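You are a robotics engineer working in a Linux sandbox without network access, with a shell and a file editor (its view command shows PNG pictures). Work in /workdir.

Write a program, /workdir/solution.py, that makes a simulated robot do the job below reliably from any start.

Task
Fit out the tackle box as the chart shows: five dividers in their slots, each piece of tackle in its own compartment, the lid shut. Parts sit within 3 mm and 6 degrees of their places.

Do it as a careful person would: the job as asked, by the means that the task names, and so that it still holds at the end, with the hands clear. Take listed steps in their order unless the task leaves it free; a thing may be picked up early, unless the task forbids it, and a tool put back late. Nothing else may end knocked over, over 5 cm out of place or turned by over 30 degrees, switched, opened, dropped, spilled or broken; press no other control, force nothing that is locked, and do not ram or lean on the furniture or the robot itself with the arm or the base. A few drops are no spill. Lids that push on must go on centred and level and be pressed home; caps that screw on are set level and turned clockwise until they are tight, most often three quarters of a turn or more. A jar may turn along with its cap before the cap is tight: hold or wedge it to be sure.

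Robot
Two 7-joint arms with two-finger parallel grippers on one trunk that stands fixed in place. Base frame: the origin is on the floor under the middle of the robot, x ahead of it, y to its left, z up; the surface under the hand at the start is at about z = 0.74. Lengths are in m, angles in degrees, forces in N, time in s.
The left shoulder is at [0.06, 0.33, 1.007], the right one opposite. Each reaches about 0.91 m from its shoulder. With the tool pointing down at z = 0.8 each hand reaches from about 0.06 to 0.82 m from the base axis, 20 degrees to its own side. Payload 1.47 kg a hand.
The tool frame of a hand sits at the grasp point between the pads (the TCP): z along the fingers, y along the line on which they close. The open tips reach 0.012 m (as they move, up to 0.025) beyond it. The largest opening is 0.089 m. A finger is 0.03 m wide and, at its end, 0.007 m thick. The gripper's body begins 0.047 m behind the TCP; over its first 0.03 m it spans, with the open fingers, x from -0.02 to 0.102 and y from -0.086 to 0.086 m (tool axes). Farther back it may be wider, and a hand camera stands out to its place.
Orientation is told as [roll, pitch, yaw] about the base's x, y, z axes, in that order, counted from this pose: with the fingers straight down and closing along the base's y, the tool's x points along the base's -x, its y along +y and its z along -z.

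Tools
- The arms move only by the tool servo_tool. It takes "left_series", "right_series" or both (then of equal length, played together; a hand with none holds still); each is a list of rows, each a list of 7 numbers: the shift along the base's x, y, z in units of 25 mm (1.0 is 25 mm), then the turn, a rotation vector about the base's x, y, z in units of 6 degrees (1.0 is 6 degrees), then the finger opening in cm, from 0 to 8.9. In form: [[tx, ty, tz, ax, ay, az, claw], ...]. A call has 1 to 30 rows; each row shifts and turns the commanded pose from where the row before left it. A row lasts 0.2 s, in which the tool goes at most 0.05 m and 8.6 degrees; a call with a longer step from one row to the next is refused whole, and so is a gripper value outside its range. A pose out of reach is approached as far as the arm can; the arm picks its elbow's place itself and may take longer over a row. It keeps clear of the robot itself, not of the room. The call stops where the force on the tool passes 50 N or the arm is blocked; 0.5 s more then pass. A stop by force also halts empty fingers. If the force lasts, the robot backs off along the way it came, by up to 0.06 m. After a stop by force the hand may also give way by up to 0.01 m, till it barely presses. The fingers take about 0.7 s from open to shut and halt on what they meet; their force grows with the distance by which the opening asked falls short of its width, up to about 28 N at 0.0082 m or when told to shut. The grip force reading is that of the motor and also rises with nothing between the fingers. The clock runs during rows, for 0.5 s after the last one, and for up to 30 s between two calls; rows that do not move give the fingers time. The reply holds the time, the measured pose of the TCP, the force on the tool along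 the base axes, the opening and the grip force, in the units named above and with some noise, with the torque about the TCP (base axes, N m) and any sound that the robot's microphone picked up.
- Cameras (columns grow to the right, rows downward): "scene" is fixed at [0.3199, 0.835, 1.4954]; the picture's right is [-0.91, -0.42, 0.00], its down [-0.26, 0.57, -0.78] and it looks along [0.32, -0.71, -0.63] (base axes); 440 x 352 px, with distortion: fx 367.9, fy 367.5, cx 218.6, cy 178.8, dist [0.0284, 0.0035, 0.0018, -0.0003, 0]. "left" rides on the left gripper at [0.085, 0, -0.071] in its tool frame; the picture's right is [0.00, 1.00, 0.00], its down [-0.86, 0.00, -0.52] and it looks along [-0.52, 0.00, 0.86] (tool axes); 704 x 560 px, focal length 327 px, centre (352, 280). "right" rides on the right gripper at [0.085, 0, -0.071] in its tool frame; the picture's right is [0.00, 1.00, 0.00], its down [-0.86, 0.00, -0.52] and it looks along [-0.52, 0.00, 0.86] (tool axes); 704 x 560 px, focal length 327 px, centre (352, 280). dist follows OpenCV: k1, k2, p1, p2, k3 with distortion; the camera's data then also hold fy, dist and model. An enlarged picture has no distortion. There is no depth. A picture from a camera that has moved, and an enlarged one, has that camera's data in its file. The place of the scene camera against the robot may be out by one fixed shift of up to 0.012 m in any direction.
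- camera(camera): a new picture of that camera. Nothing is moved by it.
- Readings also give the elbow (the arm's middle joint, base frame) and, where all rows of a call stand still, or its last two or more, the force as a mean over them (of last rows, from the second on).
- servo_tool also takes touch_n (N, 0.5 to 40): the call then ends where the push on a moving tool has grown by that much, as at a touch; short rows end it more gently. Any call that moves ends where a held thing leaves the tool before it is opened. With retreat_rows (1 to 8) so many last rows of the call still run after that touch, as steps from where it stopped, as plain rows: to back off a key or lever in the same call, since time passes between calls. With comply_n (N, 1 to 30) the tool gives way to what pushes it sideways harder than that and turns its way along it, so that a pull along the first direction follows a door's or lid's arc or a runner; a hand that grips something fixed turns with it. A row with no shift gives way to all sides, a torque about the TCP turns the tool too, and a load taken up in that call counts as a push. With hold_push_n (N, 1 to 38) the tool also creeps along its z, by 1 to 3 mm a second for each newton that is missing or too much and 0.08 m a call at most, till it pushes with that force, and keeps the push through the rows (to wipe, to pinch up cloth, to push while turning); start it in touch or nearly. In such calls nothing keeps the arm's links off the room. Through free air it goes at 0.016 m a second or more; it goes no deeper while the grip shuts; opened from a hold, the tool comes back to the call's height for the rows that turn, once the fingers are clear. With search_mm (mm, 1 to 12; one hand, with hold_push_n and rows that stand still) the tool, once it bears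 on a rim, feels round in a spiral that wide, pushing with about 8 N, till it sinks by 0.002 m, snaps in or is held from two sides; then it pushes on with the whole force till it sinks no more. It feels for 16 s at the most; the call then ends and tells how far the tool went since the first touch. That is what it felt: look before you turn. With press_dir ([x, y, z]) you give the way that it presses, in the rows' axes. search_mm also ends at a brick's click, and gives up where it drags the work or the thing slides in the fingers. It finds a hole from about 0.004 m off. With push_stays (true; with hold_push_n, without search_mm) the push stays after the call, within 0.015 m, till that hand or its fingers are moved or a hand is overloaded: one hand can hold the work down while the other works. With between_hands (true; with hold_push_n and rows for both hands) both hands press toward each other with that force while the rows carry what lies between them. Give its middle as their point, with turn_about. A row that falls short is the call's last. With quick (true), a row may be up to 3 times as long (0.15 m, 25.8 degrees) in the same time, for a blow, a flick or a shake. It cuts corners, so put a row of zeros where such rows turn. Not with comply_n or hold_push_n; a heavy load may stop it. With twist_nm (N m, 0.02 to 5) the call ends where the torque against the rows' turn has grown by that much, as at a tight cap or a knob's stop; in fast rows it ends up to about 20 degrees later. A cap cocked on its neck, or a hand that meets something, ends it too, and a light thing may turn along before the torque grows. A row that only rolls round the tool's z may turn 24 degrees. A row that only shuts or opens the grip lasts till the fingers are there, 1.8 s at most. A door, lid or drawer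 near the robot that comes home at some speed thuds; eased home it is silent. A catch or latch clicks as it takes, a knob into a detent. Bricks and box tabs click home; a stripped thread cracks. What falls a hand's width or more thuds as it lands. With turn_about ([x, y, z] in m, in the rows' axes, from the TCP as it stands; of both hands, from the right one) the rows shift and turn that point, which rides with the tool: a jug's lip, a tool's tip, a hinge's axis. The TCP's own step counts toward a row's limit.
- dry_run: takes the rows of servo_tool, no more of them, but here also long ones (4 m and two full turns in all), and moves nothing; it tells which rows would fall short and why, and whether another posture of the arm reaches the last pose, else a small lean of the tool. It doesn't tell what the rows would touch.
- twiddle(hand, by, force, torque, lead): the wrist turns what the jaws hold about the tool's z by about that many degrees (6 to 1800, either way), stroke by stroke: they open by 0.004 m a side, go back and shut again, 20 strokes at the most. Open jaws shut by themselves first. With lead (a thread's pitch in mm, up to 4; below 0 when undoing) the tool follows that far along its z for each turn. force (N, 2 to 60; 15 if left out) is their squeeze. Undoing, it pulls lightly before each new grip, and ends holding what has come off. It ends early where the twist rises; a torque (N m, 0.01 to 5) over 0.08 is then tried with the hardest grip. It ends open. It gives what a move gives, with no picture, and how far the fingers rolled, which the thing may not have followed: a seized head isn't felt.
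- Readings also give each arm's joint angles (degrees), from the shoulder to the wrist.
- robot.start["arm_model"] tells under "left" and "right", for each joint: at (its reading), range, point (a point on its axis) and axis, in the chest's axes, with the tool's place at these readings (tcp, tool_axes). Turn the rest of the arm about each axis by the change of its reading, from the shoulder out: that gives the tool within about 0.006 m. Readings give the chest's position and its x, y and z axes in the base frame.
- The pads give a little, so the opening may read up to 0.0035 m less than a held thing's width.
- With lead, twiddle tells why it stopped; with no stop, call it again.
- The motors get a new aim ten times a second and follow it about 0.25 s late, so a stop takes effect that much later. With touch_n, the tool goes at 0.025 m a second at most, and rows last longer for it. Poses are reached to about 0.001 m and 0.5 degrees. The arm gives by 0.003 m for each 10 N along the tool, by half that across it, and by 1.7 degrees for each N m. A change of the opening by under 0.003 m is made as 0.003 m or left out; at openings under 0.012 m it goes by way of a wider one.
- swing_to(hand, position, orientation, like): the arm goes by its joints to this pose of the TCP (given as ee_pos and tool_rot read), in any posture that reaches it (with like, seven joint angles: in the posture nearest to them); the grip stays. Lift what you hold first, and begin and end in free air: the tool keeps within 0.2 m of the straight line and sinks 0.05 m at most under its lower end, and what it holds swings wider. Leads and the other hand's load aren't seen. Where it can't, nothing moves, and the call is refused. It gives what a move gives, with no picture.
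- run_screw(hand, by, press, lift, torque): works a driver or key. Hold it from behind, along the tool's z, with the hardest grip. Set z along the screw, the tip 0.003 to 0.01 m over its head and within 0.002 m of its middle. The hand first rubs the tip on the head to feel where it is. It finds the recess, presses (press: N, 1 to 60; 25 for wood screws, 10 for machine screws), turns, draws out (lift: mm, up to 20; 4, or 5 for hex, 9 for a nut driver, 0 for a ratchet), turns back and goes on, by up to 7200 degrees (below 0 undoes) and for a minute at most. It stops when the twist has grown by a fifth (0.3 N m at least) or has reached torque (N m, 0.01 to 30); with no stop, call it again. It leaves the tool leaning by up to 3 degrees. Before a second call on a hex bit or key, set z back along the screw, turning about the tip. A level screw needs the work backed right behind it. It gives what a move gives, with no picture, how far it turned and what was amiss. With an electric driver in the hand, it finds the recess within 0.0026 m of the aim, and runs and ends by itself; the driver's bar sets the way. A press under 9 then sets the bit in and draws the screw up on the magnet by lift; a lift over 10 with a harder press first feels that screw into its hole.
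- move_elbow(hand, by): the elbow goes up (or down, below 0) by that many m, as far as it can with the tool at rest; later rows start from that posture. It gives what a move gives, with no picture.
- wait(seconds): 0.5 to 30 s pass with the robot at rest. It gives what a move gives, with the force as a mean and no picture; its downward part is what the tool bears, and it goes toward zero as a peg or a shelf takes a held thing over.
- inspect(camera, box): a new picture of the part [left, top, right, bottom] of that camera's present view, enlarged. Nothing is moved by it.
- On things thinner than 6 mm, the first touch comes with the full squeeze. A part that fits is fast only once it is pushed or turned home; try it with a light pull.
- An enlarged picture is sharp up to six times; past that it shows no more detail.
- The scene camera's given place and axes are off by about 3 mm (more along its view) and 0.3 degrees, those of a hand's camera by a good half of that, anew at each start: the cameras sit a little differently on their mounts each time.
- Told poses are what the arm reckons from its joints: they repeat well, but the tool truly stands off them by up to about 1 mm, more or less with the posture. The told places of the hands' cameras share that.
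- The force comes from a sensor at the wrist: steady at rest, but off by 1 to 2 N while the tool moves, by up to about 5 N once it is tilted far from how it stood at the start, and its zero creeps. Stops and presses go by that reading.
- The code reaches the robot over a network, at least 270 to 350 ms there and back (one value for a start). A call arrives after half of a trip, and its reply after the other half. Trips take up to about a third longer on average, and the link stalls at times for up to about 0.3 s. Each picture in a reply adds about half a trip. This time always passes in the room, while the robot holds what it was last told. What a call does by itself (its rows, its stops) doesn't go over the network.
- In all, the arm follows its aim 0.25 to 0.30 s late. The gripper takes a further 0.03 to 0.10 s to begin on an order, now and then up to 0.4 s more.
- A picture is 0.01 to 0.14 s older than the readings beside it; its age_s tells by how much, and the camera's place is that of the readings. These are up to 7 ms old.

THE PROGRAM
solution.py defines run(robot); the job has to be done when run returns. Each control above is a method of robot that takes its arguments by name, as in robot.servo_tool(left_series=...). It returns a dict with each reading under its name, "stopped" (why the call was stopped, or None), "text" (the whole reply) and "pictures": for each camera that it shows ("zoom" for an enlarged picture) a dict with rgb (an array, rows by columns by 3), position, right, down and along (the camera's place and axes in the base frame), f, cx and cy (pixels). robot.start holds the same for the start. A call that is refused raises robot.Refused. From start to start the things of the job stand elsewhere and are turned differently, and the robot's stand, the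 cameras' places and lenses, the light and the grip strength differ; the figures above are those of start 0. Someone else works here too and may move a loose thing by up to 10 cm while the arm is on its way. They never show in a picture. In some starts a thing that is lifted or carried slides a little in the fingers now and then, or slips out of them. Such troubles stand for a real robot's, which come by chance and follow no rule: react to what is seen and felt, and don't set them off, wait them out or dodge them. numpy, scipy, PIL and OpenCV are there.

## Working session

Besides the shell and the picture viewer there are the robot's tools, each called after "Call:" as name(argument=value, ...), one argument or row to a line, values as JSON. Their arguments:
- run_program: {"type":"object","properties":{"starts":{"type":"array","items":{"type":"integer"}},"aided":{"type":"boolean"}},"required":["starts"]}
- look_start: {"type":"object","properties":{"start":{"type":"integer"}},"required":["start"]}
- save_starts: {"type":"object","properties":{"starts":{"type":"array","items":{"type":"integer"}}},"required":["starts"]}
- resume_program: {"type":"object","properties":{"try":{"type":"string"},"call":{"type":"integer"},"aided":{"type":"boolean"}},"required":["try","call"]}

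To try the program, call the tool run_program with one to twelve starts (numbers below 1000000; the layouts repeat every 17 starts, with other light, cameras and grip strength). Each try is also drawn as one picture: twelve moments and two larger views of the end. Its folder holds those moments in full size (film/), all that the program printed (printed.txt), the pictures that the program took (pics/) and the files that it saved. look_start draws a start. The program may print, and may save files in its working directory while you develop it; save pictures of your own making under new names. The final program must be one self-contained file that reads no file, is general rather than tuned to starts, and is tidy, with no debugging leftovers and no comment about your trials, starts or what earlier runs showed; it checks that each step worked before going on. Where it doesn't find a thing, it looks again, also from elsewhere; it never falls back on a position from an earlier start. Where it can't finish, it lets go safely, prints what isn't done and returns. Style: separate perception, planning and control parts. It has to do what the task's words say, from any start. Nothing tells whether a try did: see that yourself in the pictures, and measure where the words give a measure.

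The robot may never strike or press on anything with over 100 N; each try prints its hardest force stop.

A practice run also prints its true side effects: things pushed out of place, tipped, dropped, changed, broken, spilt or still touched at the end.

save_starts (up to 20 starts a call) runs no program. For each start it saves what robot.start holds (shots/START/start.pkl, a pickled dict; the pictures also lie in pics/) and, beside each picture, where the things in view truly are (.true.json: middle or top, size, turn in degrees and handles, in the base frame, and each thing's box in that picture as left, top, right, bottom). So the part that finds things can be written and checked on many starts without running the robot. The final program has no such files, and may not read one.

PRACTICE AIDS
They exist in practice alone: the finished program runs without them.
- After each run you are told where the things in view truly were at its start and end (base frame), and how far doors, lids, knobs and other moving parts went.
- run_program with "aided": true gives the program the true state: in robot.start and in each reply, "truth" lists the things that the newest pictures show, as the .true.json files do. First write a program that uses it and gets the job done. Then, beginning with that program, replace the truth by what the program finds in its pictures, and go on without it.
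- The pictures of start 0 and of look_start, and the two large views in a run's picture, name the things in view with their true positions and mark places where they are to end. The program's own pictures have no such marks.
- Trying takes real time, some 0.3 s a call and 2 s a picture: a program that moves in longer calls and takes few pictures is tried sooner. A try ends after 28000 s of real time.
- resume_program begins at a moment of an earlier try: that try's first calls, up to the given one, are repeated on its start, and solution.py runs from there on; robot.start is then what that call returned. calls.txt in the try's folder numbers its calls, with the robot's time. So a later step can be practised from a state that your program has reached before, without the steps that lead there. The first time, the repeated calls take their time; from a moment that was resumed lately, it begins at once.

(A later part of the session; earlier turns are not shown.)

View /tmp/v1.png

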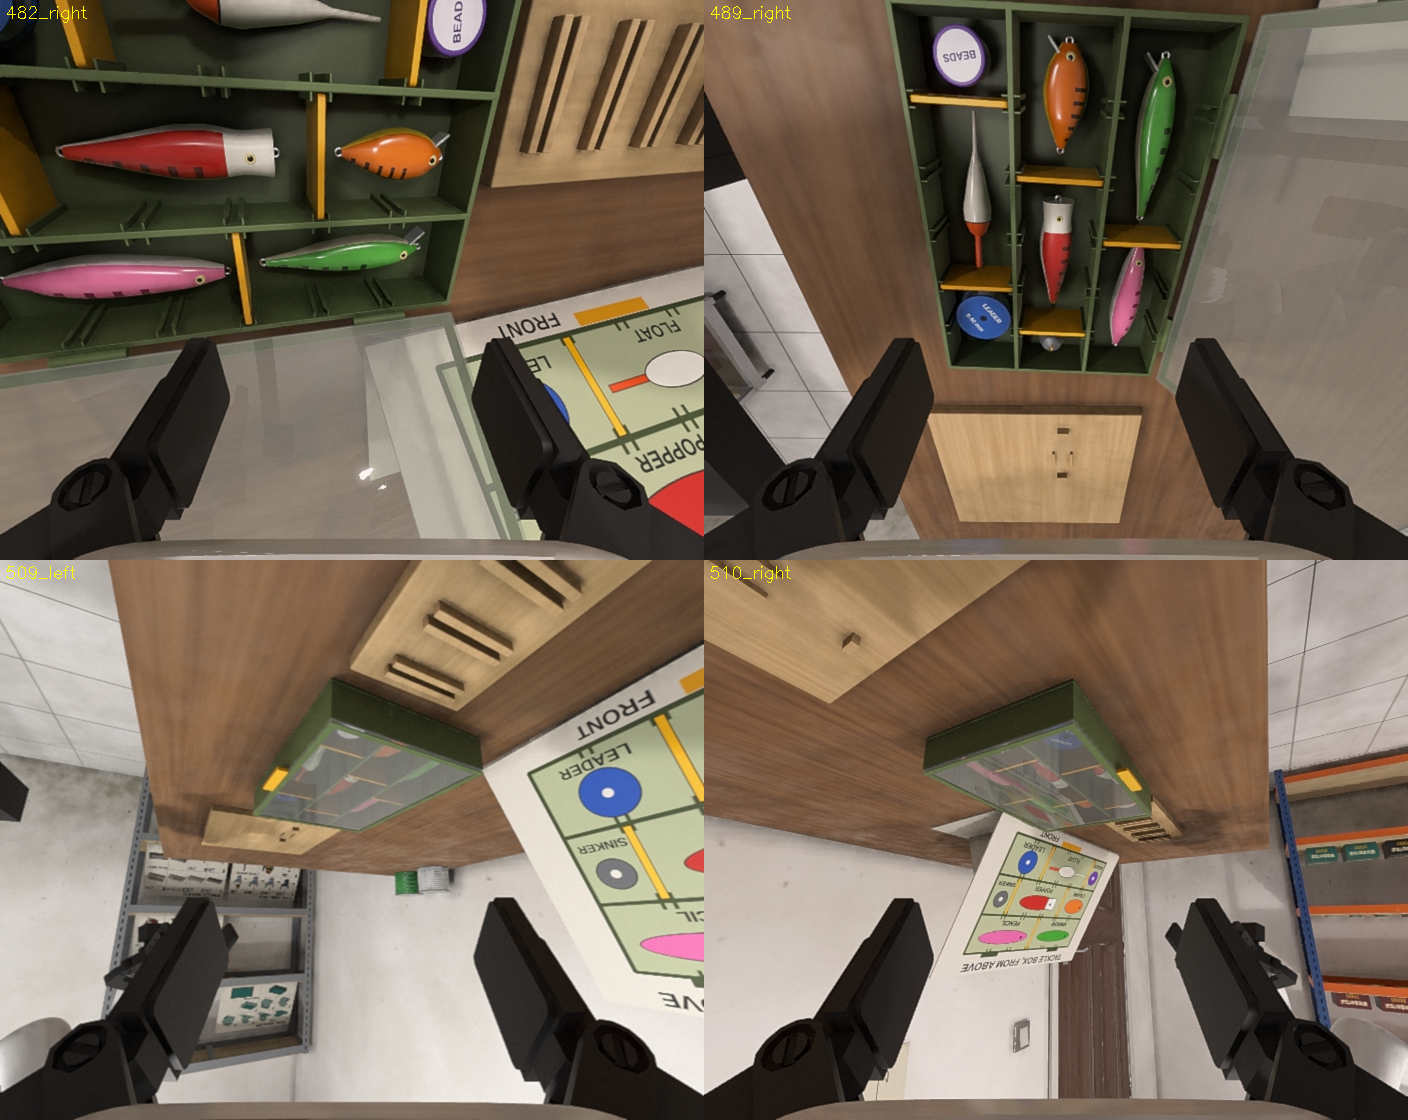

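```bash
cd /workdir && cat src/b_models.py
```

```text
# ======================================================================================================================
# Models of the things and of the hand
# ======================================================================================================================

TABLE_Z = 0.74
WORK_AREA = np.array([[0.15, -0.75], [0.92, 0.6]])

# The box's frame lies in the middle of its rim, x toward the hinge and y to the left.
BOX_HALF = np.array([0.0825, 0.116])
BOX_HEIGHT = 0.036
WALL = 0.003
LANES, SLOTS = 3, 5
LANE_PITCH = (2 * BOX_HALF[0] - WALL) / LANES
SLOT_PITCH = 2 * (BOX_HALF[1] - WALL) / (SLOTS + 1)
RIM_Z = TABLE_Z + BOX_HEIGHT
FLOOR_Z = TABLE_Z + 0.0035


def lane_x(lane):
    """Lanes count from the front."""
    return (lane - (LANES - 1) / 2) * LANE_PITCH


def slot_y(slot):
    """Slots count from 1 at the left; 0 and SLOTS + 1 are the end walls."""
    return ((SLOTS + 1) / 2 - slot) * SLOT_PITCH


WIDE_OPEN = 0.0888
CAMERA = Pose(np.array([0.085, 0.0, -0.071]), turn([0, -31.1, 0]) @ spin(90))


def tip_reach(gap):
    """How far the finger tips stand out beyond the TCP; they swing on links."""
    return float(np.sqrt(0.055 ** 2 - (gap / 2 - 0.009) ** 2)) - 0.0299


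@dataclass(frozen=True, eq=False)
class Block:
    """A cuboid: the pose of its middle and its half sizes."""
    pose: Pose
    half: np.ndarray

    @staticmethod
    def spanning(low, high, frame=Pose()):
        low, high = np.array(low, float), np.array(high, float)
        return Block(frame @ Pose((low + high) / 2), np.abs(high - low) / 2)

    def moved(self, frame):
        return Block(frame @ self.pose, self.half)

    def distance(self, points):
        """How far one point, or each of a list of points, lies outside the block; below 0 inside it."""
        excess = np.ascontiguousarray((np.abs(self.pose.local(points)) - self.half).T)
        return np.sqrt((np.maximum(excess, 0) ** 2).sum(0)) + np.minimum(excess.max(0), 0)

    def entry(self, origin, rays):
        """After how many of its lengths each ray from the origin enters the block; infinite where it misses."""
        start, along = self.pose.local(origin), rays @ self.pose.R + 1e-12
        first, second = (-self.half - start) / along, (self.half - start) / along
        near, far = np.minimum(first, second).max(-1), np.maximum(first, second).min(-1)
        return np.where((near <= far) & (near > 0), near, np.inf)

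    def grown(self, margin):
        return Block(self.pose, self.half + margin)

    def corners(self):
        return self.pose.apply(grid([-1, 1], [-1, 1], [-1, 1]) * self.half)

    def surface(self, spacing):
        points = grid(*(np.linspace(-1, 1, int(np.ceil(2 * half / spacing)) + 1) for half in self.half))
        return self.pose.apply(points[np.abs(points).max(1) > 0.999] * self.half)


PAD_HALF = 0.015


def finger_blocks(gap):
    """The fingers in the tool frame: a plate with a narrower bar on its back, which tapers toward the tip."""
    tip, pad = tip_reach(gap), gap / 2
    layers = ((PAD_HALF, 0, 0.0075, 0), (0.009, 0.0075, 0.01, 0.0015), (0.009, 0.01, 0.0137, 0.006))
    return [Block.spanning((-width, side * (pad + inner), tip - low), (width, side * (pad + outer), tip - 0.044))
            for side in (-1, 1) for width, inner, outer, low in layers]


def body_blocks(gap):
    """The rest of the hand in the tool frame: links, housing, wrist and camera."""
    tip, pad, elbow = tip_reach(gap), gap / 2, 0.054 + 0.37 * gap
    blocks = [Block.spanning((-0.027, -0.054, -0.045), (0.027, 0.054, -0.080)),
              Block.spanning((-0.057, -0.050, -0.080), (0.045, 0.050, -0.150)),
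              Block.spanning((-0.050, -0.050, -0.150), (0.050, 0.050, -0.290)),
              Block.spanning((0.045, -0.016, -0.064), (0.104, 0.016, -0.125))]
    for side in (-1, 1):
        blocks += [Block.spanning((-0.015, side * pad, tip - 0.039), (0.015, side * (pad + 0.018), tip - 0.070)),
                   Block.spanning((-0.009, side * pad, tip - 0.049), (0.009, side * (pad + 0.028), tip - 0.070)),
                   Block.spanning((-0.008, side * pad, tip - 0.057), (0.008, side * (pad + 0.038), tip - 0.080)),
                   Block.spanning((-0.008, side * 0.04, tip - 0.066), (0.008, side * elbow, tip - 0.095))]
    return blocks


def hand_blocks(tool, gap):
    return [block.moved(tool) for block in finger_blocks(gap) + body_blocks(gap)]


def floor_block(box):
    return Block.spanning((*-BOX_HALF, -BOX_HEIGHT), (*BOX_HALF, FLOOR_Z - RIM_Z), box)


def wall_blocks(box):
    x, y = BOX_HALF
    spans = [((middle - WALL / 2, -y, -BOX_HEIGHT), (middle + WALL / 2, y, 0))
             for middle in lane_x(np.arange(LANES + 1) - 0.5)]
    spans += [((-x, side * y, -BOX_HEIGHT), (x, side * (y - WALL), 0)) for side in (-1, 1)]
    return [Block.spanning(low, high, box) for low, high in spans]


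def rib_blocks(box):
    """The pairs of ribs that form the slots."""
    return [Block(box @ Pose(np.array([x, y, -BOX_HEIGHT / 2 - 0.001])), np.array([0.0045, 0.004, BOX_HEIGHT / 2]))
            for x, y in grid(lane_x(np.arange(LANES + 1) - 0.5), slot_y(np.arange(1, SLOTS + 1)))]


LID_OPEN = 125.0
HINGE = np.array([0.084, 0.0, 0.001])
LID_LENGTH, TAB_END = 0.167, 0.180


def lid_frame(box, angle):
    """The lid's frame: the origin on the hinge, the lid along -x."""
    return box @ Pose(HINGE, turn([0, angle, 0]))


def lid_blocks(box, angle=LID_OPEN):
    frame = lid_frame(box, angle)
    return [Block.spanning((0, -BOX_HALF[1], -0.001), (-LID_LENGTH, BOX_HALF[1], 0.003), frame),
            Block.spanning((-LID_LENGTH, -0.02, -0.001), (-TAB_END, 0.02, 0.004), frame)]


def spindle(profile, flatness=1.0):
    """Points on a body along x, from its half widths in mm at places along it."""
    angles = np.linspace(0, 2 * np.pi, 16, endpoint=False)
    return np.array([(x, width * np.cos(angle), flatness * width * np.sin(angle))
                     for x, width in profile.items() for angle in angles]) / 1000


def drum(profile):
    """Points on a body round z, from its radii in mm at heights along it."""
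    angles = np.linspace(0, 2 * np.pi, 32, endpoint=False)
    return np.array([(radius * np.cos(angle), radius * np.sin(angle), z)
                     for z, radius in profile.items() for angle in angles]) / 1000


def slab(*size):
    return grid([-1, 1], [-1, 1], [-1, 1]) * size / 2000


def lure(profile):
    return spindle(profile, 8 / max(profile.values()))


@dataclass(frozen=True)
class Hold:
    """A place for the pads on a thing, with a cost for choosing it.

    The finger tips reach past the thing's middle by the bite. Lengthwise the pads are centred on the place or, with a
    side of -1 or 1, begin there and lie wholly on that side of it.
    """
    bite: float
    place: float = 0.0
    side: int = 0
    cost: float = 0.0


def lure_holds(tails, waist):
    """Fingers fit into a lane only round a lure's thin tail; its waist serves for moving it on the table."""
    return (*(Hold(0.006, place, -1, cost) for place, cost in zip(tails, (0, 1, 8))), Hold(0.0055, waist, 0, 3))


@dataclass(frozen=True, eq=False)
class Kind:
    """A kind of thing: its convex parts, and the ranges of hue, saturation and value of its own colour.

    A long thing has x toward its head or its white stem, a round one z along its axis, a plate y through its faces.
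    A mottled thing shows its colours on at least the coloured share of its outline, round the mark along its x.
    It lies at the pitch. The shades are its colours where it mirrors a lamp or lies in the dark. An eye is given by its
    place along x, how far to either side it may show, and the colour of its ring.
    """
    name: str
    form: str
    parts: tuple
    colour: tuple
    holds: tuple = ()
    mottled: bool = True
    coloured: float = 0.3
    mark: float = 0.0
    pitch: float = 0.0
    shades: tuple = ()
    eye: tuple = None

    @cached_property
    def points(self):
        return np.concatenate(self.parts)

    @cached_property
    def half(self):
        return np.abs(self.points).max(0)

    @cached_property
    def faces(self):
        return [np.unique(ConvexHull(part).equations.round(6), axis=0) for part in self.parts]

    @cached_property
    def skin(self):
        """Points about a millimetre apart along all of the thing's edges."""
        edges = [part[[face[corner - 1], face[corner]]] for part in self.parts for face in ConvexHull(part).simplices
                 for corner in range(3)]
        points = np.concatenate([np.linspace(*edge, int(np.linalg.norm(edge[1] - edge[0]) / 0.001) + 2)
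                                 for edge in edges])
        return points[np.unique(points.round(3), axis=0, return_index=True)[1]]

    @cached_property
    def rough_skin(self):
        return self.skin[np.unique(np.round(self.skin / 0.004), axis=0, return_index=True)[1]]

    def resting(self, pose, z):
        """The pose at that height at which the thing's lowest point lies on the level z."""
        return pose.raised(z - pose.apply(self.points)[:, 2].min())


MINNOW = Kind("minnow", "long", (lure({44: 2, 37: 5.5, 29: 8.3, 19: 9.9, 9: 10.2, -1: 9.6, -11: 8.2, -46: 2}),),
              ((100, 150), (0.3, 1), (0.12, 1)), lure_holds((-0.021, -0.015, -0.03), 0.007))
PENCIL = Kind("pencil", "long",
              (lure({46: 2.5, 38: 5.5, 28: 8, 15: 9.6, 0: 10.5, -12: 10.2, -24: 8.6, -35: 6.1, -46: 2}),),
              ((300, 345), (0.16, 1), (0.15, 1)),
              (*lure_holds((-0.022, -0.027, -0.034), -0.003), Hold(0.006, 0.022, 1, 1)),
              eye=(0.034, 0.003, ((15, 75), (0.08, 0.6), (0.1, 1))))
CRANK = Kind("crank", "long",
             (lure({27: 2, 23: 7.5, 16.5: 10.8, 9.5: 12.3, 2.5: 12.5, -6.5: 11, -15.5: 7.5, -27.5: 2}),),
             ((19, 31), (0.62, 1), (0.2, 1)), lure_holds((-0.0055, -0.008, -0.0155), 0.0035),
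             shades=(((22, 38), (0.54, 1), (0.88, 1)),), eye=(0.0165, 0.006, ((35, 75), (0.15, 0.55), (0.1, 1))))
POPPER = Kind("popper", "long", (lure({40: 11, 10: 11.5, 0: 11, -10: 9.3, -20: 7, -40: 2.3}),),
              ((347, 369), (0.42, 1), (0.12, 1)), lure_holds((-0.019, -0.014, -0.027), 0.005), mark=-0.005)
FLOAT = Kind("float", "long", (spindle({27: 1.3, 10: 4.8, -2: 7.5, -10: 8.8, -15: 8.8, -22: 6, -26: 2}),
                               spindle({50: 1.3, 20: 1.3}), spindle({-20: 2, -50: 2})),
             ((6, 20), (0.58, 1), (0.2, 1)),
             (Hold(0.0055, -0.002), Hold(0.0055, -0.009, 0, 0.5), Hold(0.0055, 0.004, 1, 4), Hold(0.0035, 0.013, 1, 8)),
             coloured=0.18, mark=-0.026, pitch=7.0)
SINKER = Kind("sinker", "round", (drum({-11.5: 9, -3: 11.15, 1: 10.4, 6: 8, 11: 3.5}),),
              ((0, 360), (0, 0.17), (0.1, 0.62)), (Hold(0.0058),), coloured=0.4)
TUB = Kind("bead tub", "round", (drum({-11: 12, 5.5: 12}), drum({5.5: 13, 11: 13})), ((240, 290), (0.3, 1), (0.08, 1)),
           (Hold(-0.0062, cost=1), Hold(0.002)), coloured=0.2)
SPOOL = Kind("leader spool", "round", (drum({-8: 21, 8: 21}),), ((200, 235), (0.35, 1), (0.1, 1)), (Hold(0.002),),
             coloured=0.15)
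SNUG = (SINKER, CRANK)  # The fingers that hold these fill a lane from wall to wall.
LURES = (MINNOW, PENCIL, CRANK, POPPER)
TACKLE = (*LURES, SINKER, TUB, FLOAT, SPOOL)

DIVIDER = Kind("divider", "plate", (slab(50, 3, 31),), ((30, 50), (0.54, 1), (0.18, 1)), (Hold(0.001),), mottled=False,
               shades=(((35, 55), (0.425, 1), (0.66, 1)), ((30, 50), (0.7, 1), (0.08, 1)),
                       ((50, 62), (0.36, 1), (0.78, 1))))
SHINING_EDGE = ((36, 66), (0.12, 1), (0.6, 1))
DIVIDER_COUNT = 5
DRAWING_HALF = np.array([0.1125, 0.16])
TABLE_WOOD = ((14, 30), (0.12, 0.65), (0.12, 1))
LIGHT_WOOD = ((30, 45), (0.15, 1), (0.15, 1))
BOARD = Kind("tackle board", "board", (slab(220, 230, 12),), LIGHT_WOOD, mottled=False)
RACK = Kind("divider rack", "board", (slab(100, 200, 12),), LIGHT_WOOD, mottled=False)
BOARD_Z = TABLE_Z + 2 * BOARD.half[2]

TABLE = Block.spanning((0.1, -1.5, 0), (1.5, 1.5, TABLE_Z))
RACK_PITCH, RAIL_HEIGHT = 0.04, 0.008


def board_blocks(board):
    """The tackle board with the rails and pegs of its cradle."""
    top = BOARD.half[2]
    return ([Block(board, BOARD.half)]
            + [Block.spanning((x - 0.002, 0.029, top), (x + 0.002, 0.053, top + 0.005), board) for x in (0.018, 0.038)]
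            + [Block.spanning((0.022, y - 0.003, top), (0.036, y + 0.003, top + 0.007), board) for y in (0.007, 0.09)])


def rack_places(rack):
    """The poses in which dividers stand in the rack."""
    return [rack @ Pose(np.array([0, RACK_PITCH * (place - (DIVIDER_COUNT - 1) / 2), RACK.half[2] + DIVIDER.half[2]]))
            for place in range(DIVIDER_COUNT)]


def rack_blocks(rack):
    """The rack with a pair of rails at each place."""
    low = -DIVIDER.half[2]
    return [Block(rack, RACK.half)] + [
        Block.spanning((-0.029, side * 0.0025, low), (0.029, side * 0.0065, low + RAIL_HEIGHT), place)
        for place in rack_places(rack) for side in (-1, 1)]


def divider_seat(box, lane, slot):
    return box @ Pose(np.array([lane_x(lane), slot_y(slot), FLOOR_Z - RIM_Z + DIVIDER.half[2]]))
```

```bash
cd /workdir && cat src/k_scene.py
```

```text
@dataclass
class Scene:
    """What is known of the table at present. It is stale once something is found to have been moved."""
    box: Pose = None
    lid: float = LID_OPEN
    chart: Chart = None
    board: Pose = None
    rack: Pose = None
    things: list = field(default_factory=list)
    seated: set = field(default_factory=set)
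    bare: dict = field(default_factory=dict)
    stale: bool = False

    def move_box(self, box):
        """Takes a new pose of the box; what lies in it goes along."""
        box = box.at_height(RIM_Z)
        for thing in self.things:
            if self.is_over_box(thing.pose.p):
                thing.pose = box @ self.box.inverse() @ thing.pose
        self.box = box

    def move_rack(self, rack):
        """Takes a new pose of the rack; what stands in it goes along."""
        for thing in filter(self.is_racked, self.things):
            thing.pose = rack @ self.rack.inverse() @ thing.pose
        self.rack = rack

    def things_of(self, kind):
        return [thing for thing in self.things if thing.kind is kind]

    def is_over_box(self, point, margin=0.0):
        return (np.abs(self.box.local(point)[:2]) < BOX_HALF + margin).all()

    def is_on_box_floor(self, thing):
        return (self.is_over_box(thing.pose.p) and thing.pose.apply(thing.kind.points)[:, 2].min() < FLOOR_Z + 0.002
                and flattened(thing.kind, thing.pose).apart(thing.pose)[1] < 5)

    def is_racked(self, thing):
        return thing.kind is DIVIDER and self.rack is not None and any(
            thing.pose.apart(place)[0] < 0.008 and thing.pose.apart(place)[1] < 1 for place in rack_places(self.rack))

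    def is_seated(self, thing):
        return thing.kind is DIVIDER and any(thing.pose.apart(divider_seat(self.box, *slot))[0] < 0.012
                                             for slot in self.seated)

    def is_packed(self, kind):
        return any(thing.match > 0 and lies_in(thing, self.box, self.chart.compartments[kind])
                   for thing in self.things_of(kind))

    def levels(self, thing):
        """The heights on which a thing may lie where it is."""
        def over(board, kind, margin):
            points = board.local(thing.pose.apply(thing.kind.rough_skin))
            return (np.abs(points[:, :2]) < kind.half[:2] + margin).all(1)

        if self.is_over_box(thing.pose.p):
            return (FLOOR_Z,) if thing.pose.p[2] < RIM_Z - 0.008 else (FLOOR_Z, RIM_Z)
        edge = -0.008 if thing.kind is DIVIDER else 0.005
        if self.rack is None or over(self.rack, RACK, edge).any():
            return TABLE_Z, BOARD_Z, BOARD_Z + RAIL_HEIGHT
        if self.board and over(self.board, BOARD, 0.0).all():
            return (BOARD_Z,)
        return (TABLE_Z, BOARD_Z) if self.board is None or over(self.board, BOARD, edge).any() else (TABLE_Z,)

    def spool_rests(self, point):
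        """The poses in which the spool can lie with its middle over a point: flat, or leaning on the board's edge."""
        if self.is_over_box(point):
            return [SPOOL.resting(Pose(point), FLOOR_Z)]
        outward = np.ones(3)
        if self.board:
            local = self.board.local(point) * [1, 1, 0]
            outward = self.board.R @ (local - np.clip(local, -BOARD.half, BOARD.half))
        gap = np.linalg.norm(outward)
        leaning = spin(heading(outward)) @ turn([0, np.interp(gap, (0, 0.005, 0.018, 0.022), (38, 33, 19, 17)), 0])
        return [SPOOL.resting(Pose(point, axes), level) for axes, level, can_be in (
            (np.eye(3), BOARD_Z, gap < 0.003), (leaning, TABLE_Z, 0 < gap < 0.025), (np.eye(3), TABLE_Z, gap > 0.019))
            if can_be]

    def room(self, points):
        """How far round each of the points the table is bare."""
        cells = ((points[:, :2] - WORK_AREA[0]) / PLAN_CELL).T
        return np.max([np.zeros(len(points))]
                      + [ndimage.map_coordinates(plan, cells, order=0) for plan in self.bare.values()], 0)

    def boards(self):
        return (board_blocks(self.board) if self.board else []) + (rack_blocks(self.rack) if self.rack else [])

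    def screens(self, thing=None):
        """What may hide a thing from a camera."""
        if self.box is None:
            return []
        blocks = wall_blocks(self.box) + lid_blocks(self.box, self.lid) + ([self.chart.block] if self.chart else [])
        blocks += [Block(divider_seat(self.box, *slot), DIVIDER.half) for slot in self.seated]
        if thing is not None:
            blocks += [Block(other.pose, DIVIDER.half) for other in self.things_of(DIVIDER) if other is not thing]
            points = thing.pose.apply(thing.kind.rough_skin)
            blocks += [block for block in nearby(self.boards(), thing.pose.p, 0.04)
                       if block.corners()[:, 2].max() > min(points[:, 2].max(), BOARD_Z + RAIL_HEIGHT - 0.0005)
                       and is_clear(points, [block], -0.002)]
        return blocks

    def obstacles(self, apart_from=None):
        return ([TABLE] + self.screens() + ([floor_block(self.box), *rib_blocks(self.box)] if self.box else [])
                + self.boards() + [thing for thing in self.things if thing is not apart_from])


def lies_in(thing, box, cell):
    """Whether a thing lies down in a compartment."""
    points = box.local(thing.pose.apply(thing.kind.points)) - cell.middle
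    return (np.abs(points[:, :2]) < cell.half + 0.005).all() and points[:, 2].max() < -0.001


def faces_right(thing, box, cell):
    """Whether a thing is turned roughly as the chart shows it."""
    if thing.kind.form == "long":
        return abs(wrap(thing.pose.yaw - box.yaw - 90 * cell.head)) < 45
    return thing.kind is not TUB or thing.pose.R[2, 2] > 0.7


def neat_pose(thing, box, cell):
    """The thing's pose, slid to the middle of a compartment and turned along its lane."""
    pose = thing.pose.shifted((box.apply(cell.middle) - thing.pose.p) * [1, 1, 0])
    return pose.turned(UP * wrap(box.yaw + 90 - pose.yaw, 180)) if thing.kind.form == "long" else pose


# ---- Ways and viewpoints ---------------------------------------------------------------------------------------------

def plan_route(reach, start, yaw, goal, gap, obstacles, load):
    """Poses to pass through to a goal, with the hand and its load clear of the obstacles; None if there are none."""
    def room(pose):
        free = hand_clearance(pose, gap, obstacles, 0.02)
        return free if load is None else clearance(load.points(pose), obstacles, free)

    def routes():
        yield [goal]
        for height, drawn_in in product((0.8, 0.85, 0.9, 0.98), (0.02, 0.1, 0.2)):
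            height = max(height, min(start.p[2], goal.p[2]))
            yield [*(reach.within(pose.at_height(max(pose.p[2], height)), drawn_in) for pose in (start, goal)), goal]

    if room(goal) < 0:
        return None
    wanted, best = min(room(start), room(goal)) - 0.003, (0.0, None)
    for route in routes():
        least = np.inf
        for pose in reach.sweep(start, yaw, route, 0.02, 12.0):
            least = min(least, room(pose), 0.02 + reach.spare(pose))
            if least < min(best[0], wanted):
                break
        if least >= wanted:
            return route
        if least > best[0]:
            best = (least, route)
    return best[1]


def camera_pose(position, target, above=8.0):
    """The tool pose that has its camera at a position, looking over a target so that the fingers don't hide it."""
    sight = np.asarray(target) - position
    pitch = angle_between(CAMERA.R[:, 2], UP) - angle_between(sight, -UP) - above
    return Pose(np.array(position, float), tool_pose(position, heading(sight), pitch).R) @ Pose(-CAMERA.p)


def close_view(reach, point, yaw, obstacles):
    """The cost and the tool pose of the best view of a point from near by, with a yaw near the given one; or None."""
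    options = []
    for offset, pitch, roll in product((-15, 0, 15), (0, -15, 15, -30), (0, -15, 15)):
        tool = tool_pose(point, yaw + offset, pitch, roll) @ Pose(np.array([0, 0, -0.1]))
        options.append((reach.strain(tool) + lean_cost(tool.R[2, 2]) + abs(offset) / 10, tool))
    for cost, tool in sorted(options, key=lambda option: option[0]):
        camera = (tool @ CAMERA).p
        if (cost < np.inf and hand_clearance(tool, WIDE_OPEN, obstacles) > 0.02
                and all(block.entry(camera, point - camera) > 0.8 for block in obstacles if isinstance(block, Block))):
            return cost, tool
    return None


def watch_posts(box, sign, bearings):
    """Tool poses at one side of the box, from which the camera sees what is held over it."""
    return [camera_pose(box.apply(spin(-sign * bearing) @ [-0.35, 0, 0.15]), box.p) for bearing in bearings]


# ---- Taking hold and letting go --------------------------------------------------------------------------------------

@dataclass(frozen=True, eq=False)
class Load:
    """A thing between the fingers: its pose in the tool frame and the opening that it leaves them."""
    kind: Kind
    pose: Pose
    width: float

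    @property
    def opening(self):
        """An opening that just frees it."""
        return self.width + (0.008 if self.kind is DIVIDER else 0.0022)

    def slid(self, pose, width):
        """The load at another pose between the fingers, which keep it in their middle."""
        return Load(self.kind, pose.shifted([0, self.pose.p[1] - pose.p[1], 0]), width)

    def points(self, tool):
        return (tool @ self.pose).apply(self.kind.rough_skin)


@dataclass(frozen=True, eq=False)
class Grasp:
    """A tool pose round a thing, the load that it makes, and the opening to come with."""
    tool: Pose
    load: Load
    opening: float

    @property
    def way_in(self):
        return most_downward(self.tool.R[:, 1])


@dataclass(frozen=True, eq=False)
class Rest:
    """A pose in which a thing may be left, from which heights it may be let go, and how far along x it may be off."""
    pose: Pose
    cost: float
    drops: tuple
    leeway: float = 0.0


@dataclass(frozen=True, eq=False)
class Release:
    """Where to let go of a thing for a rest; it is then above that rest by the drop and beside it by the shift."""
    rest: Rest
    tool: Pose
    drop: float
    shift: np.ndarray


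COST_LIMIT = 52.0
BOX_REACH = 0.672  # From a shoulder to the middle of a box whose back lane and lid the hand can still get at.
GENTLE_DROP, SNUG_DROP = 0.012, 0.0095
TURNING_HOLDS = (Hold(0.0055), Hold(0.0055, 0.009, 0, 1), Hold(0.0055, -0.009, 0, 1))
PLAYS = ((0.0045, 9), (0.007, 5), (0.012, 2), (0.018, 0))  # By how much open fingers clear a thing, and its cost.
PAD = grid(np.linspace(-PAD_HALF, PAD_HALF, 61), [0.0], np.linspace(-0.012, 0, 13))


def most_downward(closing):
    return unit(closing * closing[2] - UP)


def closing_lines(thing):
    """The directions along which the fingers may close on a thing, each with the pose to go by and the holds."""
    kind, pose = thing.kind, thing.pose
    if kind.form == "plate":
        by_edges = tuple(Hold(0.0013, place, 0, 2) for place in (-0.01, 0.01, 0.0))
        lines = [(pose.R[:, 1], kind.holds)] if abs(pose.R[2, 1]) < 0.8 else []
        lines += [(line, by_edges) for line in pose.R.T[::2] if abs(line[2]) < 0.55 and abs(pose.R[2, 1]) > 0.3]
        return [(sign * line, pose, holds) for line, holds in lines for sign in (-1, 1)]
    axis = pose.R[:, 0 if kind.form == "long" else 2]
    upright = abs(axis[2]) > 0.7
    level = unit(cross(axis, [0, 1, 0] if upright else UP))
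    lines = [turn(axis * angle) @ level for angle in range(0, 360, 15 if upright else 10)]
    if kind.form == "long":
        return [(line, pose, kind.holds) for line in lines if abs(line[2]) < 0.55]
    stands = axis[2] > 0.7 or (upright and kind is SPOOL)

    def rolled(line):
        return Pose(pose.p, np.column_stack([cross(line, axis), line, axis]))

    by_ends = [(sign * axis, rolled(level), (Hold(0.004, 0, 0, 3),)) for sign in (-1, 1) if abs(axis[2]) < 0.4]
    return by_ends + [(line, rolled(line), kind.holds if stands else TURNING_HOLDS)
                      for line in lines if abs(line[2]) < 0.55]


def tips_at(pose, axes, hold):
    """The tool's axes at the middle between the finger tips, placed for a hold on a thing."""
    line, pad = axes[:, 1], PAD @ axes.T
    along, down = min(pose.R.T, key=lambda axis: abs(axis[2]) + 5 * abs(axis @ line)), most_downward(line)
    if hold.side:
        corner = PAD_HALF * axes[:, 0] * -np.sign(hold.side * along @ axes[:, 0])
        return Pose(pose.p + hold.place * along - corner + hold.bite / (axes[:, 2] @ down) * axes[:, 2], axes)
    depth = pad @ down
    chord = (pad @ along)[depth > depth.max() - 0.003]
    middle = (chord.max() + chord.min()) / 2
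    return Pose(pose.p + (hold.place - middle) * along + (hold.bite - depth.max()) * down, axes)


def grasp_at(kind, pose, tips, hold, obstacles):
    """The cost of the best grasp with the finger tips about as given, and that grasp; None where there's no room."""
    skin, down = tips.local(pose.apply(kind.skin)), most_downward(tips.R[:, 1])
    between = skin[(np.abs(skin[:, 0]) <= PAD_HALF) & (skin[:, 2] <= 0), 1]
    if len(between) < 4:
        return None
    width, thin = np.ptp(between), kind is DIVIDER and hold not in kind.holds
    asides = (0,) if hold.side or thin else (0, -0.004, 0.004, -0.008, 0.008)
    shorts = (0, 0.0015, 0.003)[:2 if hold.side else 3] if hold.bite > 0.005 and kind is not SINKER else (0,)
    near, margin = nearby(obstacles, tips.p, 0.07), 0.0001 if thin else 0.0012

    def has_room(tool, play):
        return all(is_clear(finger_points(tool.shifted(-back * down), width + 1.15 * play), near,
                            margin / 2 if 0 < play < 0.005 else margin) for back in (0, 0.015))

    options = []
    for aside, short in product(asides, shorts):
        cost = abs(aside) * 300 + short * 1500
        tool = tips.shifted(tips.R @ [aside, 0, -tip_reach(width)] - short * down)
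        if all(cost < option[0] for option in options) and has_room(tool, 0.0):
            plays = takewhile(lambda way: has_room(tool, way[0]), PLAYS)
            options += [(cost + extra, play, tool) for play, extra in plays]
    if not options:
        return None
    cost, play, tool = min(options, key=lambda option: option[0])
    room = min(clearance(body_points(tool.shifted(-back * down), gap), obstacles, 0.015)
               for back, gap in ((0, width + play), (0.065, max(width + play, 0.05))))
    grasp = Grasp(tool, Load(kind, tool.inverse() @ pose, width), width + play)
    return (cost + 300 * (0.015 - room), grasp) if room > 0.005 else None


def release_at(reach, load, rest, obstacles, give=0.0):
    """The cost of letting go as near to a rest as the hand has room for, and that release; None where it has none.

    The fingers' margin is less by the give.
    """
    lowest = rest.pose @ load.pose.inverse()
    if reach.strain(lowest.raised(0.04)) == np.inf:
        return None
    near, options = nearby(obstacles, lowest.p, 0.06), []
    margins = ((load.width, 0.0004),) if load.kind in SNUG else ((load.width, 0.001), (load.opening, 0.0005))

    def fits(tool):
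        return (all(is_clear(finger_points(tool.raised(up), gap), near, margin - give)
                    for up, (gap, margin) in product((0, 0.008, 0.016), margins))
                and is_clear(body_points(tool, load.opening), obstacles, 0.004))

    for slide in (0, 0.0015, -0.0015, 0.003, -0.003, 0.0038, 0.005, -0.005, 0.007):
        shift, cost = slide * unit(rest.pose.R[:, 0] * [1, 1, 0] + 1e-9), (slide / 0.002) ** 2
        if abs(slide) > rest.leeway or any(cost >= option[0] for option in options):
            continue
        if fits(lowest.shifted(shift).raised(rest.drops[1])):
            drop = next(drop for drop in (*np.arange(*rest.drops, 0.0015), rest.drops[1])
                        if fits(lowest.shifted(shift).raised(drop)))
            options.append((cost + (drop / 0.004) ** 2, Release(rest, lowest.shifted(shift).raised(drop), drop, shift)))
    if not options:
        return None
    cost, release = min(options, key=lambda option: option[0])
    room = clearance(body_points(release.tool, load.opening), obstacles, 0.01)
    cost += reach.strain(release.tool.raised(0.03)) + 300 * (0.01 - room)
    return (cost, release) if cost < np.inf else None


def in_order(options, work_out, patience=25):
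    """Yields (cost, result), cheap ones first; work_out gives an option's further cost and its result, or None."""
    ready = []
    for number, (cost, *option) in enumerate(sorted(options, key=lambda option: option[0])):
        while ready and (ready[0][0] <= cost or len(ready) >= patience):
            yield heapq.heappop(ready)[::2]
        worked = work_out(*option) if cost < COST_LIMIT else None
        if worked:
            heapq.heappush(ready, (cost + worked[0], number, worked[1]))
    yield from (entry[::2] for entry in sorted(ready))


def plan_releases(reach, load, rests, obstacles):
    """The ways, best first, to leave a load in one of the rests; those that are a tight fit come last."""
    options = [(rest.cost + lean_cost(rest.pose.R[2] @ load.pose.R[2]), rest) for rest in rests]
    for give in (0.0, 0.0005):
        yield from in_order(options, partial(release_at, reach, load, obstacles=obstacles, give=give))


def approaches(reach, thing):
    """The ways to come at a thing: each one's cost, the thing's pose to go by, the finger tips' pose and the hold."""
    pitches = (0, -8, 8, -16, 16, -24, 24, -34, 34, -45, 45, -52, 52)
    for (line, pose, holds), pitch in product(closing_lines(thing), pitches):
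        along = turn(line * pitch) @ most_downward(line)
        for hold in holds:
            tips = tips_at(pose, np.column_stack([cross(line, along), line, along]), hold)
            cost = reach.strain(tips.shifted(0.03 * UP - 0.025 * along)) + lean_cost(along[2]) + 18 * line[2] ** 2
            if cost < COST_LIMIT:
                yield cost + hold.cost, pose, tips, hold


def plan_grasps(reach, thing, obstacles):
    """The easy grasps of a thing by each of its holds, best first, wherever it is to go."""
    ways = sorted(approaches(reach, thing), key=lambda way: way[0])
    options = [way for hold in {way[3] for way in ways} for way in islice((one for one in ways if one[3] == hold), 8)]
    return in_order(options, lambda *approach: grasp_at(thing.kind, *approach, obstacles))


def plan_transfers(reach, thing, rests, obstacles):
    """The pairs of a grasp and a release, best first, that bring a thing to one of the rests."""
    near, options = nearby(obstacles, thing.pose.p, 0.3), []
    ups, rest_costs = np.reshape([rest.pose.R[2] for rest in rests], (-1, 3)), [rest.cost for rest in rests]
    for cost, pose, tips, hold in approaches(reach, thing):
        costs = cost + lean_cost(ups @ pose.R.T @ tips.R[:, 2]) + rest_costs
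        options += [(costs[index], (pose, tips, hold), rests[index]) for index in np.flatnonzero(costs < COST_LIMIT)]

    @lru_cache(maxsize=None)
    def grasp_for(approach):
        return grasp_at(thing.kind, *approach, near)

    def work_out(approach, rest):
        grasp = grasp_for(approach)
        release = grasp and release_at(reach, grasp[1].load, rest, obstacles)
        return release and (grasp[0] + release[0], (grasp[1], release[1]))

    return in_order(options, work_out)


def compartment_rests(box, cell, kind, rough=False):
    """The ways to lie in a compartment as the chart shows it; if rough, any way up and let go from the rim's height."""
    if kind.form == "long":
        turns = [(0.15 * abs(roll) + (pitch / 4) ** 2,
                  spin(90 * cell.head) @ turn([0, kind.pitch + pitch, 0]) @ turn([roll, 0, 0]))
                 for roll, pitch in product((0, -7, 7, -18, 18) if rough else (0, -7, 7), (0, -7, 7))]
    else:
        sides = (0, 180) if kind is SPOOL else range(0, 360, 90) if rough else (0,)
        turns = [(3 * (roll != pitch), spin(yaw) @ turn([roll, pitch, 0]) @ turn([0, side, 0]))
                 for yaw, side in product(range(0, 360, 90), sides)
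                 for roll, pitch in ((0, 0), (7, 0), (-7, 0), (0, 7), (0, -7))]
    leeway = cell.half[1] - kind.half[0] - 0.0015 if kind.form == "long" else 0.0
    drops = (SNUG_DROP if kind in SNUG else 0.0, 0.034 if rough else GENTLE_DROP)
    return [Rest(kind.resting(box @ Pose(cell.middle, axes), FLOOR_Z + 0.0005), cost, drops, leeway)
            for cost, axes in turns]


def slot_rests(box, lane, slot):
    return [Rest(divider_seat(box, lane, slot) @ Pose(R=turn([over, 0, 0]) @ spin(yaw)), 0.0, (0.0, GENTLE_DROP))
            for over, yaw in product((0, 180), (0, 180))]


def table_turns(scene, kind, start, righting):
    """The costs and the orientations, in the box's axes, of the ways in which a thing may be set on the table.

    One move turns a thing over by a quarter at most. When righting, it has to end upright or more so than it starts;
    a squat thing that is left on the edge of its base drops onto that base.
    """
    if kind.form == "long":
        head = 90 * scene.chart.compartments[kind].head
        return [(abs(yaw) / 20 + (pitch / 6) ** 2 + abs(roll) / 6,
                 spin(head + yaw) @ turn([0, kind.pitch + pitch, 0]) @ turn([roll, 0, 0]))
                for yaw, pitch, roll in product((0, -45, 45, -90, 90, 180), (0, -12, 12), (0, -12, 12))]
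    sides = [*range(0, 360, 90), *((-28, -14, 14, 28) if righting and kind in (TUB, SINKER) else ())]
    tilts = [turn([0, side, 0]) @ spin(90 * (kind is DIVIDER)) for side in sides]
    upright = abs if kind in (SPOOL, DIVIDER) else float
    return [(abs(wrap(yaw, 180)) / (45 if abs(tilt[2, 2]) < 0.5 else 180)
             + min(2, 4 * np.sqrt(1 - upright(tilt[2, 2]))) * (1 if abs(tilt[2, 2]) < 0.5 else 3), spin(yaw) @ tilt)
            for tilt, yaw in product(tilts, range(0, 360, 30))
            if not righting or upright(tilt[2, 2]) > min(upright(start.R[2, 2]) + 0.5, 0.85)]


def table_rests(scene, kind, start, apart_from=None, righting=False):
    """Rests on bare parts of the table, preferably in front of the box, where both hands can get at a thing."""
    obstacles, ideal = scene.obstacles(apart_from)[1:], scene.box.apply([-BOX_HALF[0] - 0.045, 0, -BOX_HEIGHT])
    spots = np.pad(grid(*(np.arange(low, high, 0.01) for low, high in WORK_AREA.T)), ((0, 0), (0, 1)))
    spots = spots[scene.room(spots) > 0.03] + TABLE_Z * UP
    costs = (np.linalg.norm(spots - ideal, axis=1) + 0.4 * np.linalg.norm(spots - start.p, axis=1)
             - 2 * np.minimum(scene.room(spots), 0.055))
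    chosen = []
    for spot in spots[np.argsort(costs)]:
        if (len(chosen) < 4 and all(np.linalg.norm(spot - other) > 0.07 for other in chosen)
                and is_clear(spot + UP * np.array([[0.005], [0.06], [0.12]]), obstacles, 0.04)):
            chosen.append(spot)
    rests = [Rest(kind.resting(Pose(spot, scene.box.R @ axes), TABLE_Z), cost + 1.5 * number,
                  (0.0, 0.0 if kind is DIVIDER and abs(axes[2, 1]) < 0.5 else 0.006))
             for (number, spot), (cost, axes) in product(enumerate(chosen), table_turns(scene, kind, start, righting))]
    return [rest for rest in rests for points in [rest.pose.apply(kind.rough_skin)]
            if scene.room(points).min() > 0.015 and is_clear(points, obstacles, 0.02)]
```

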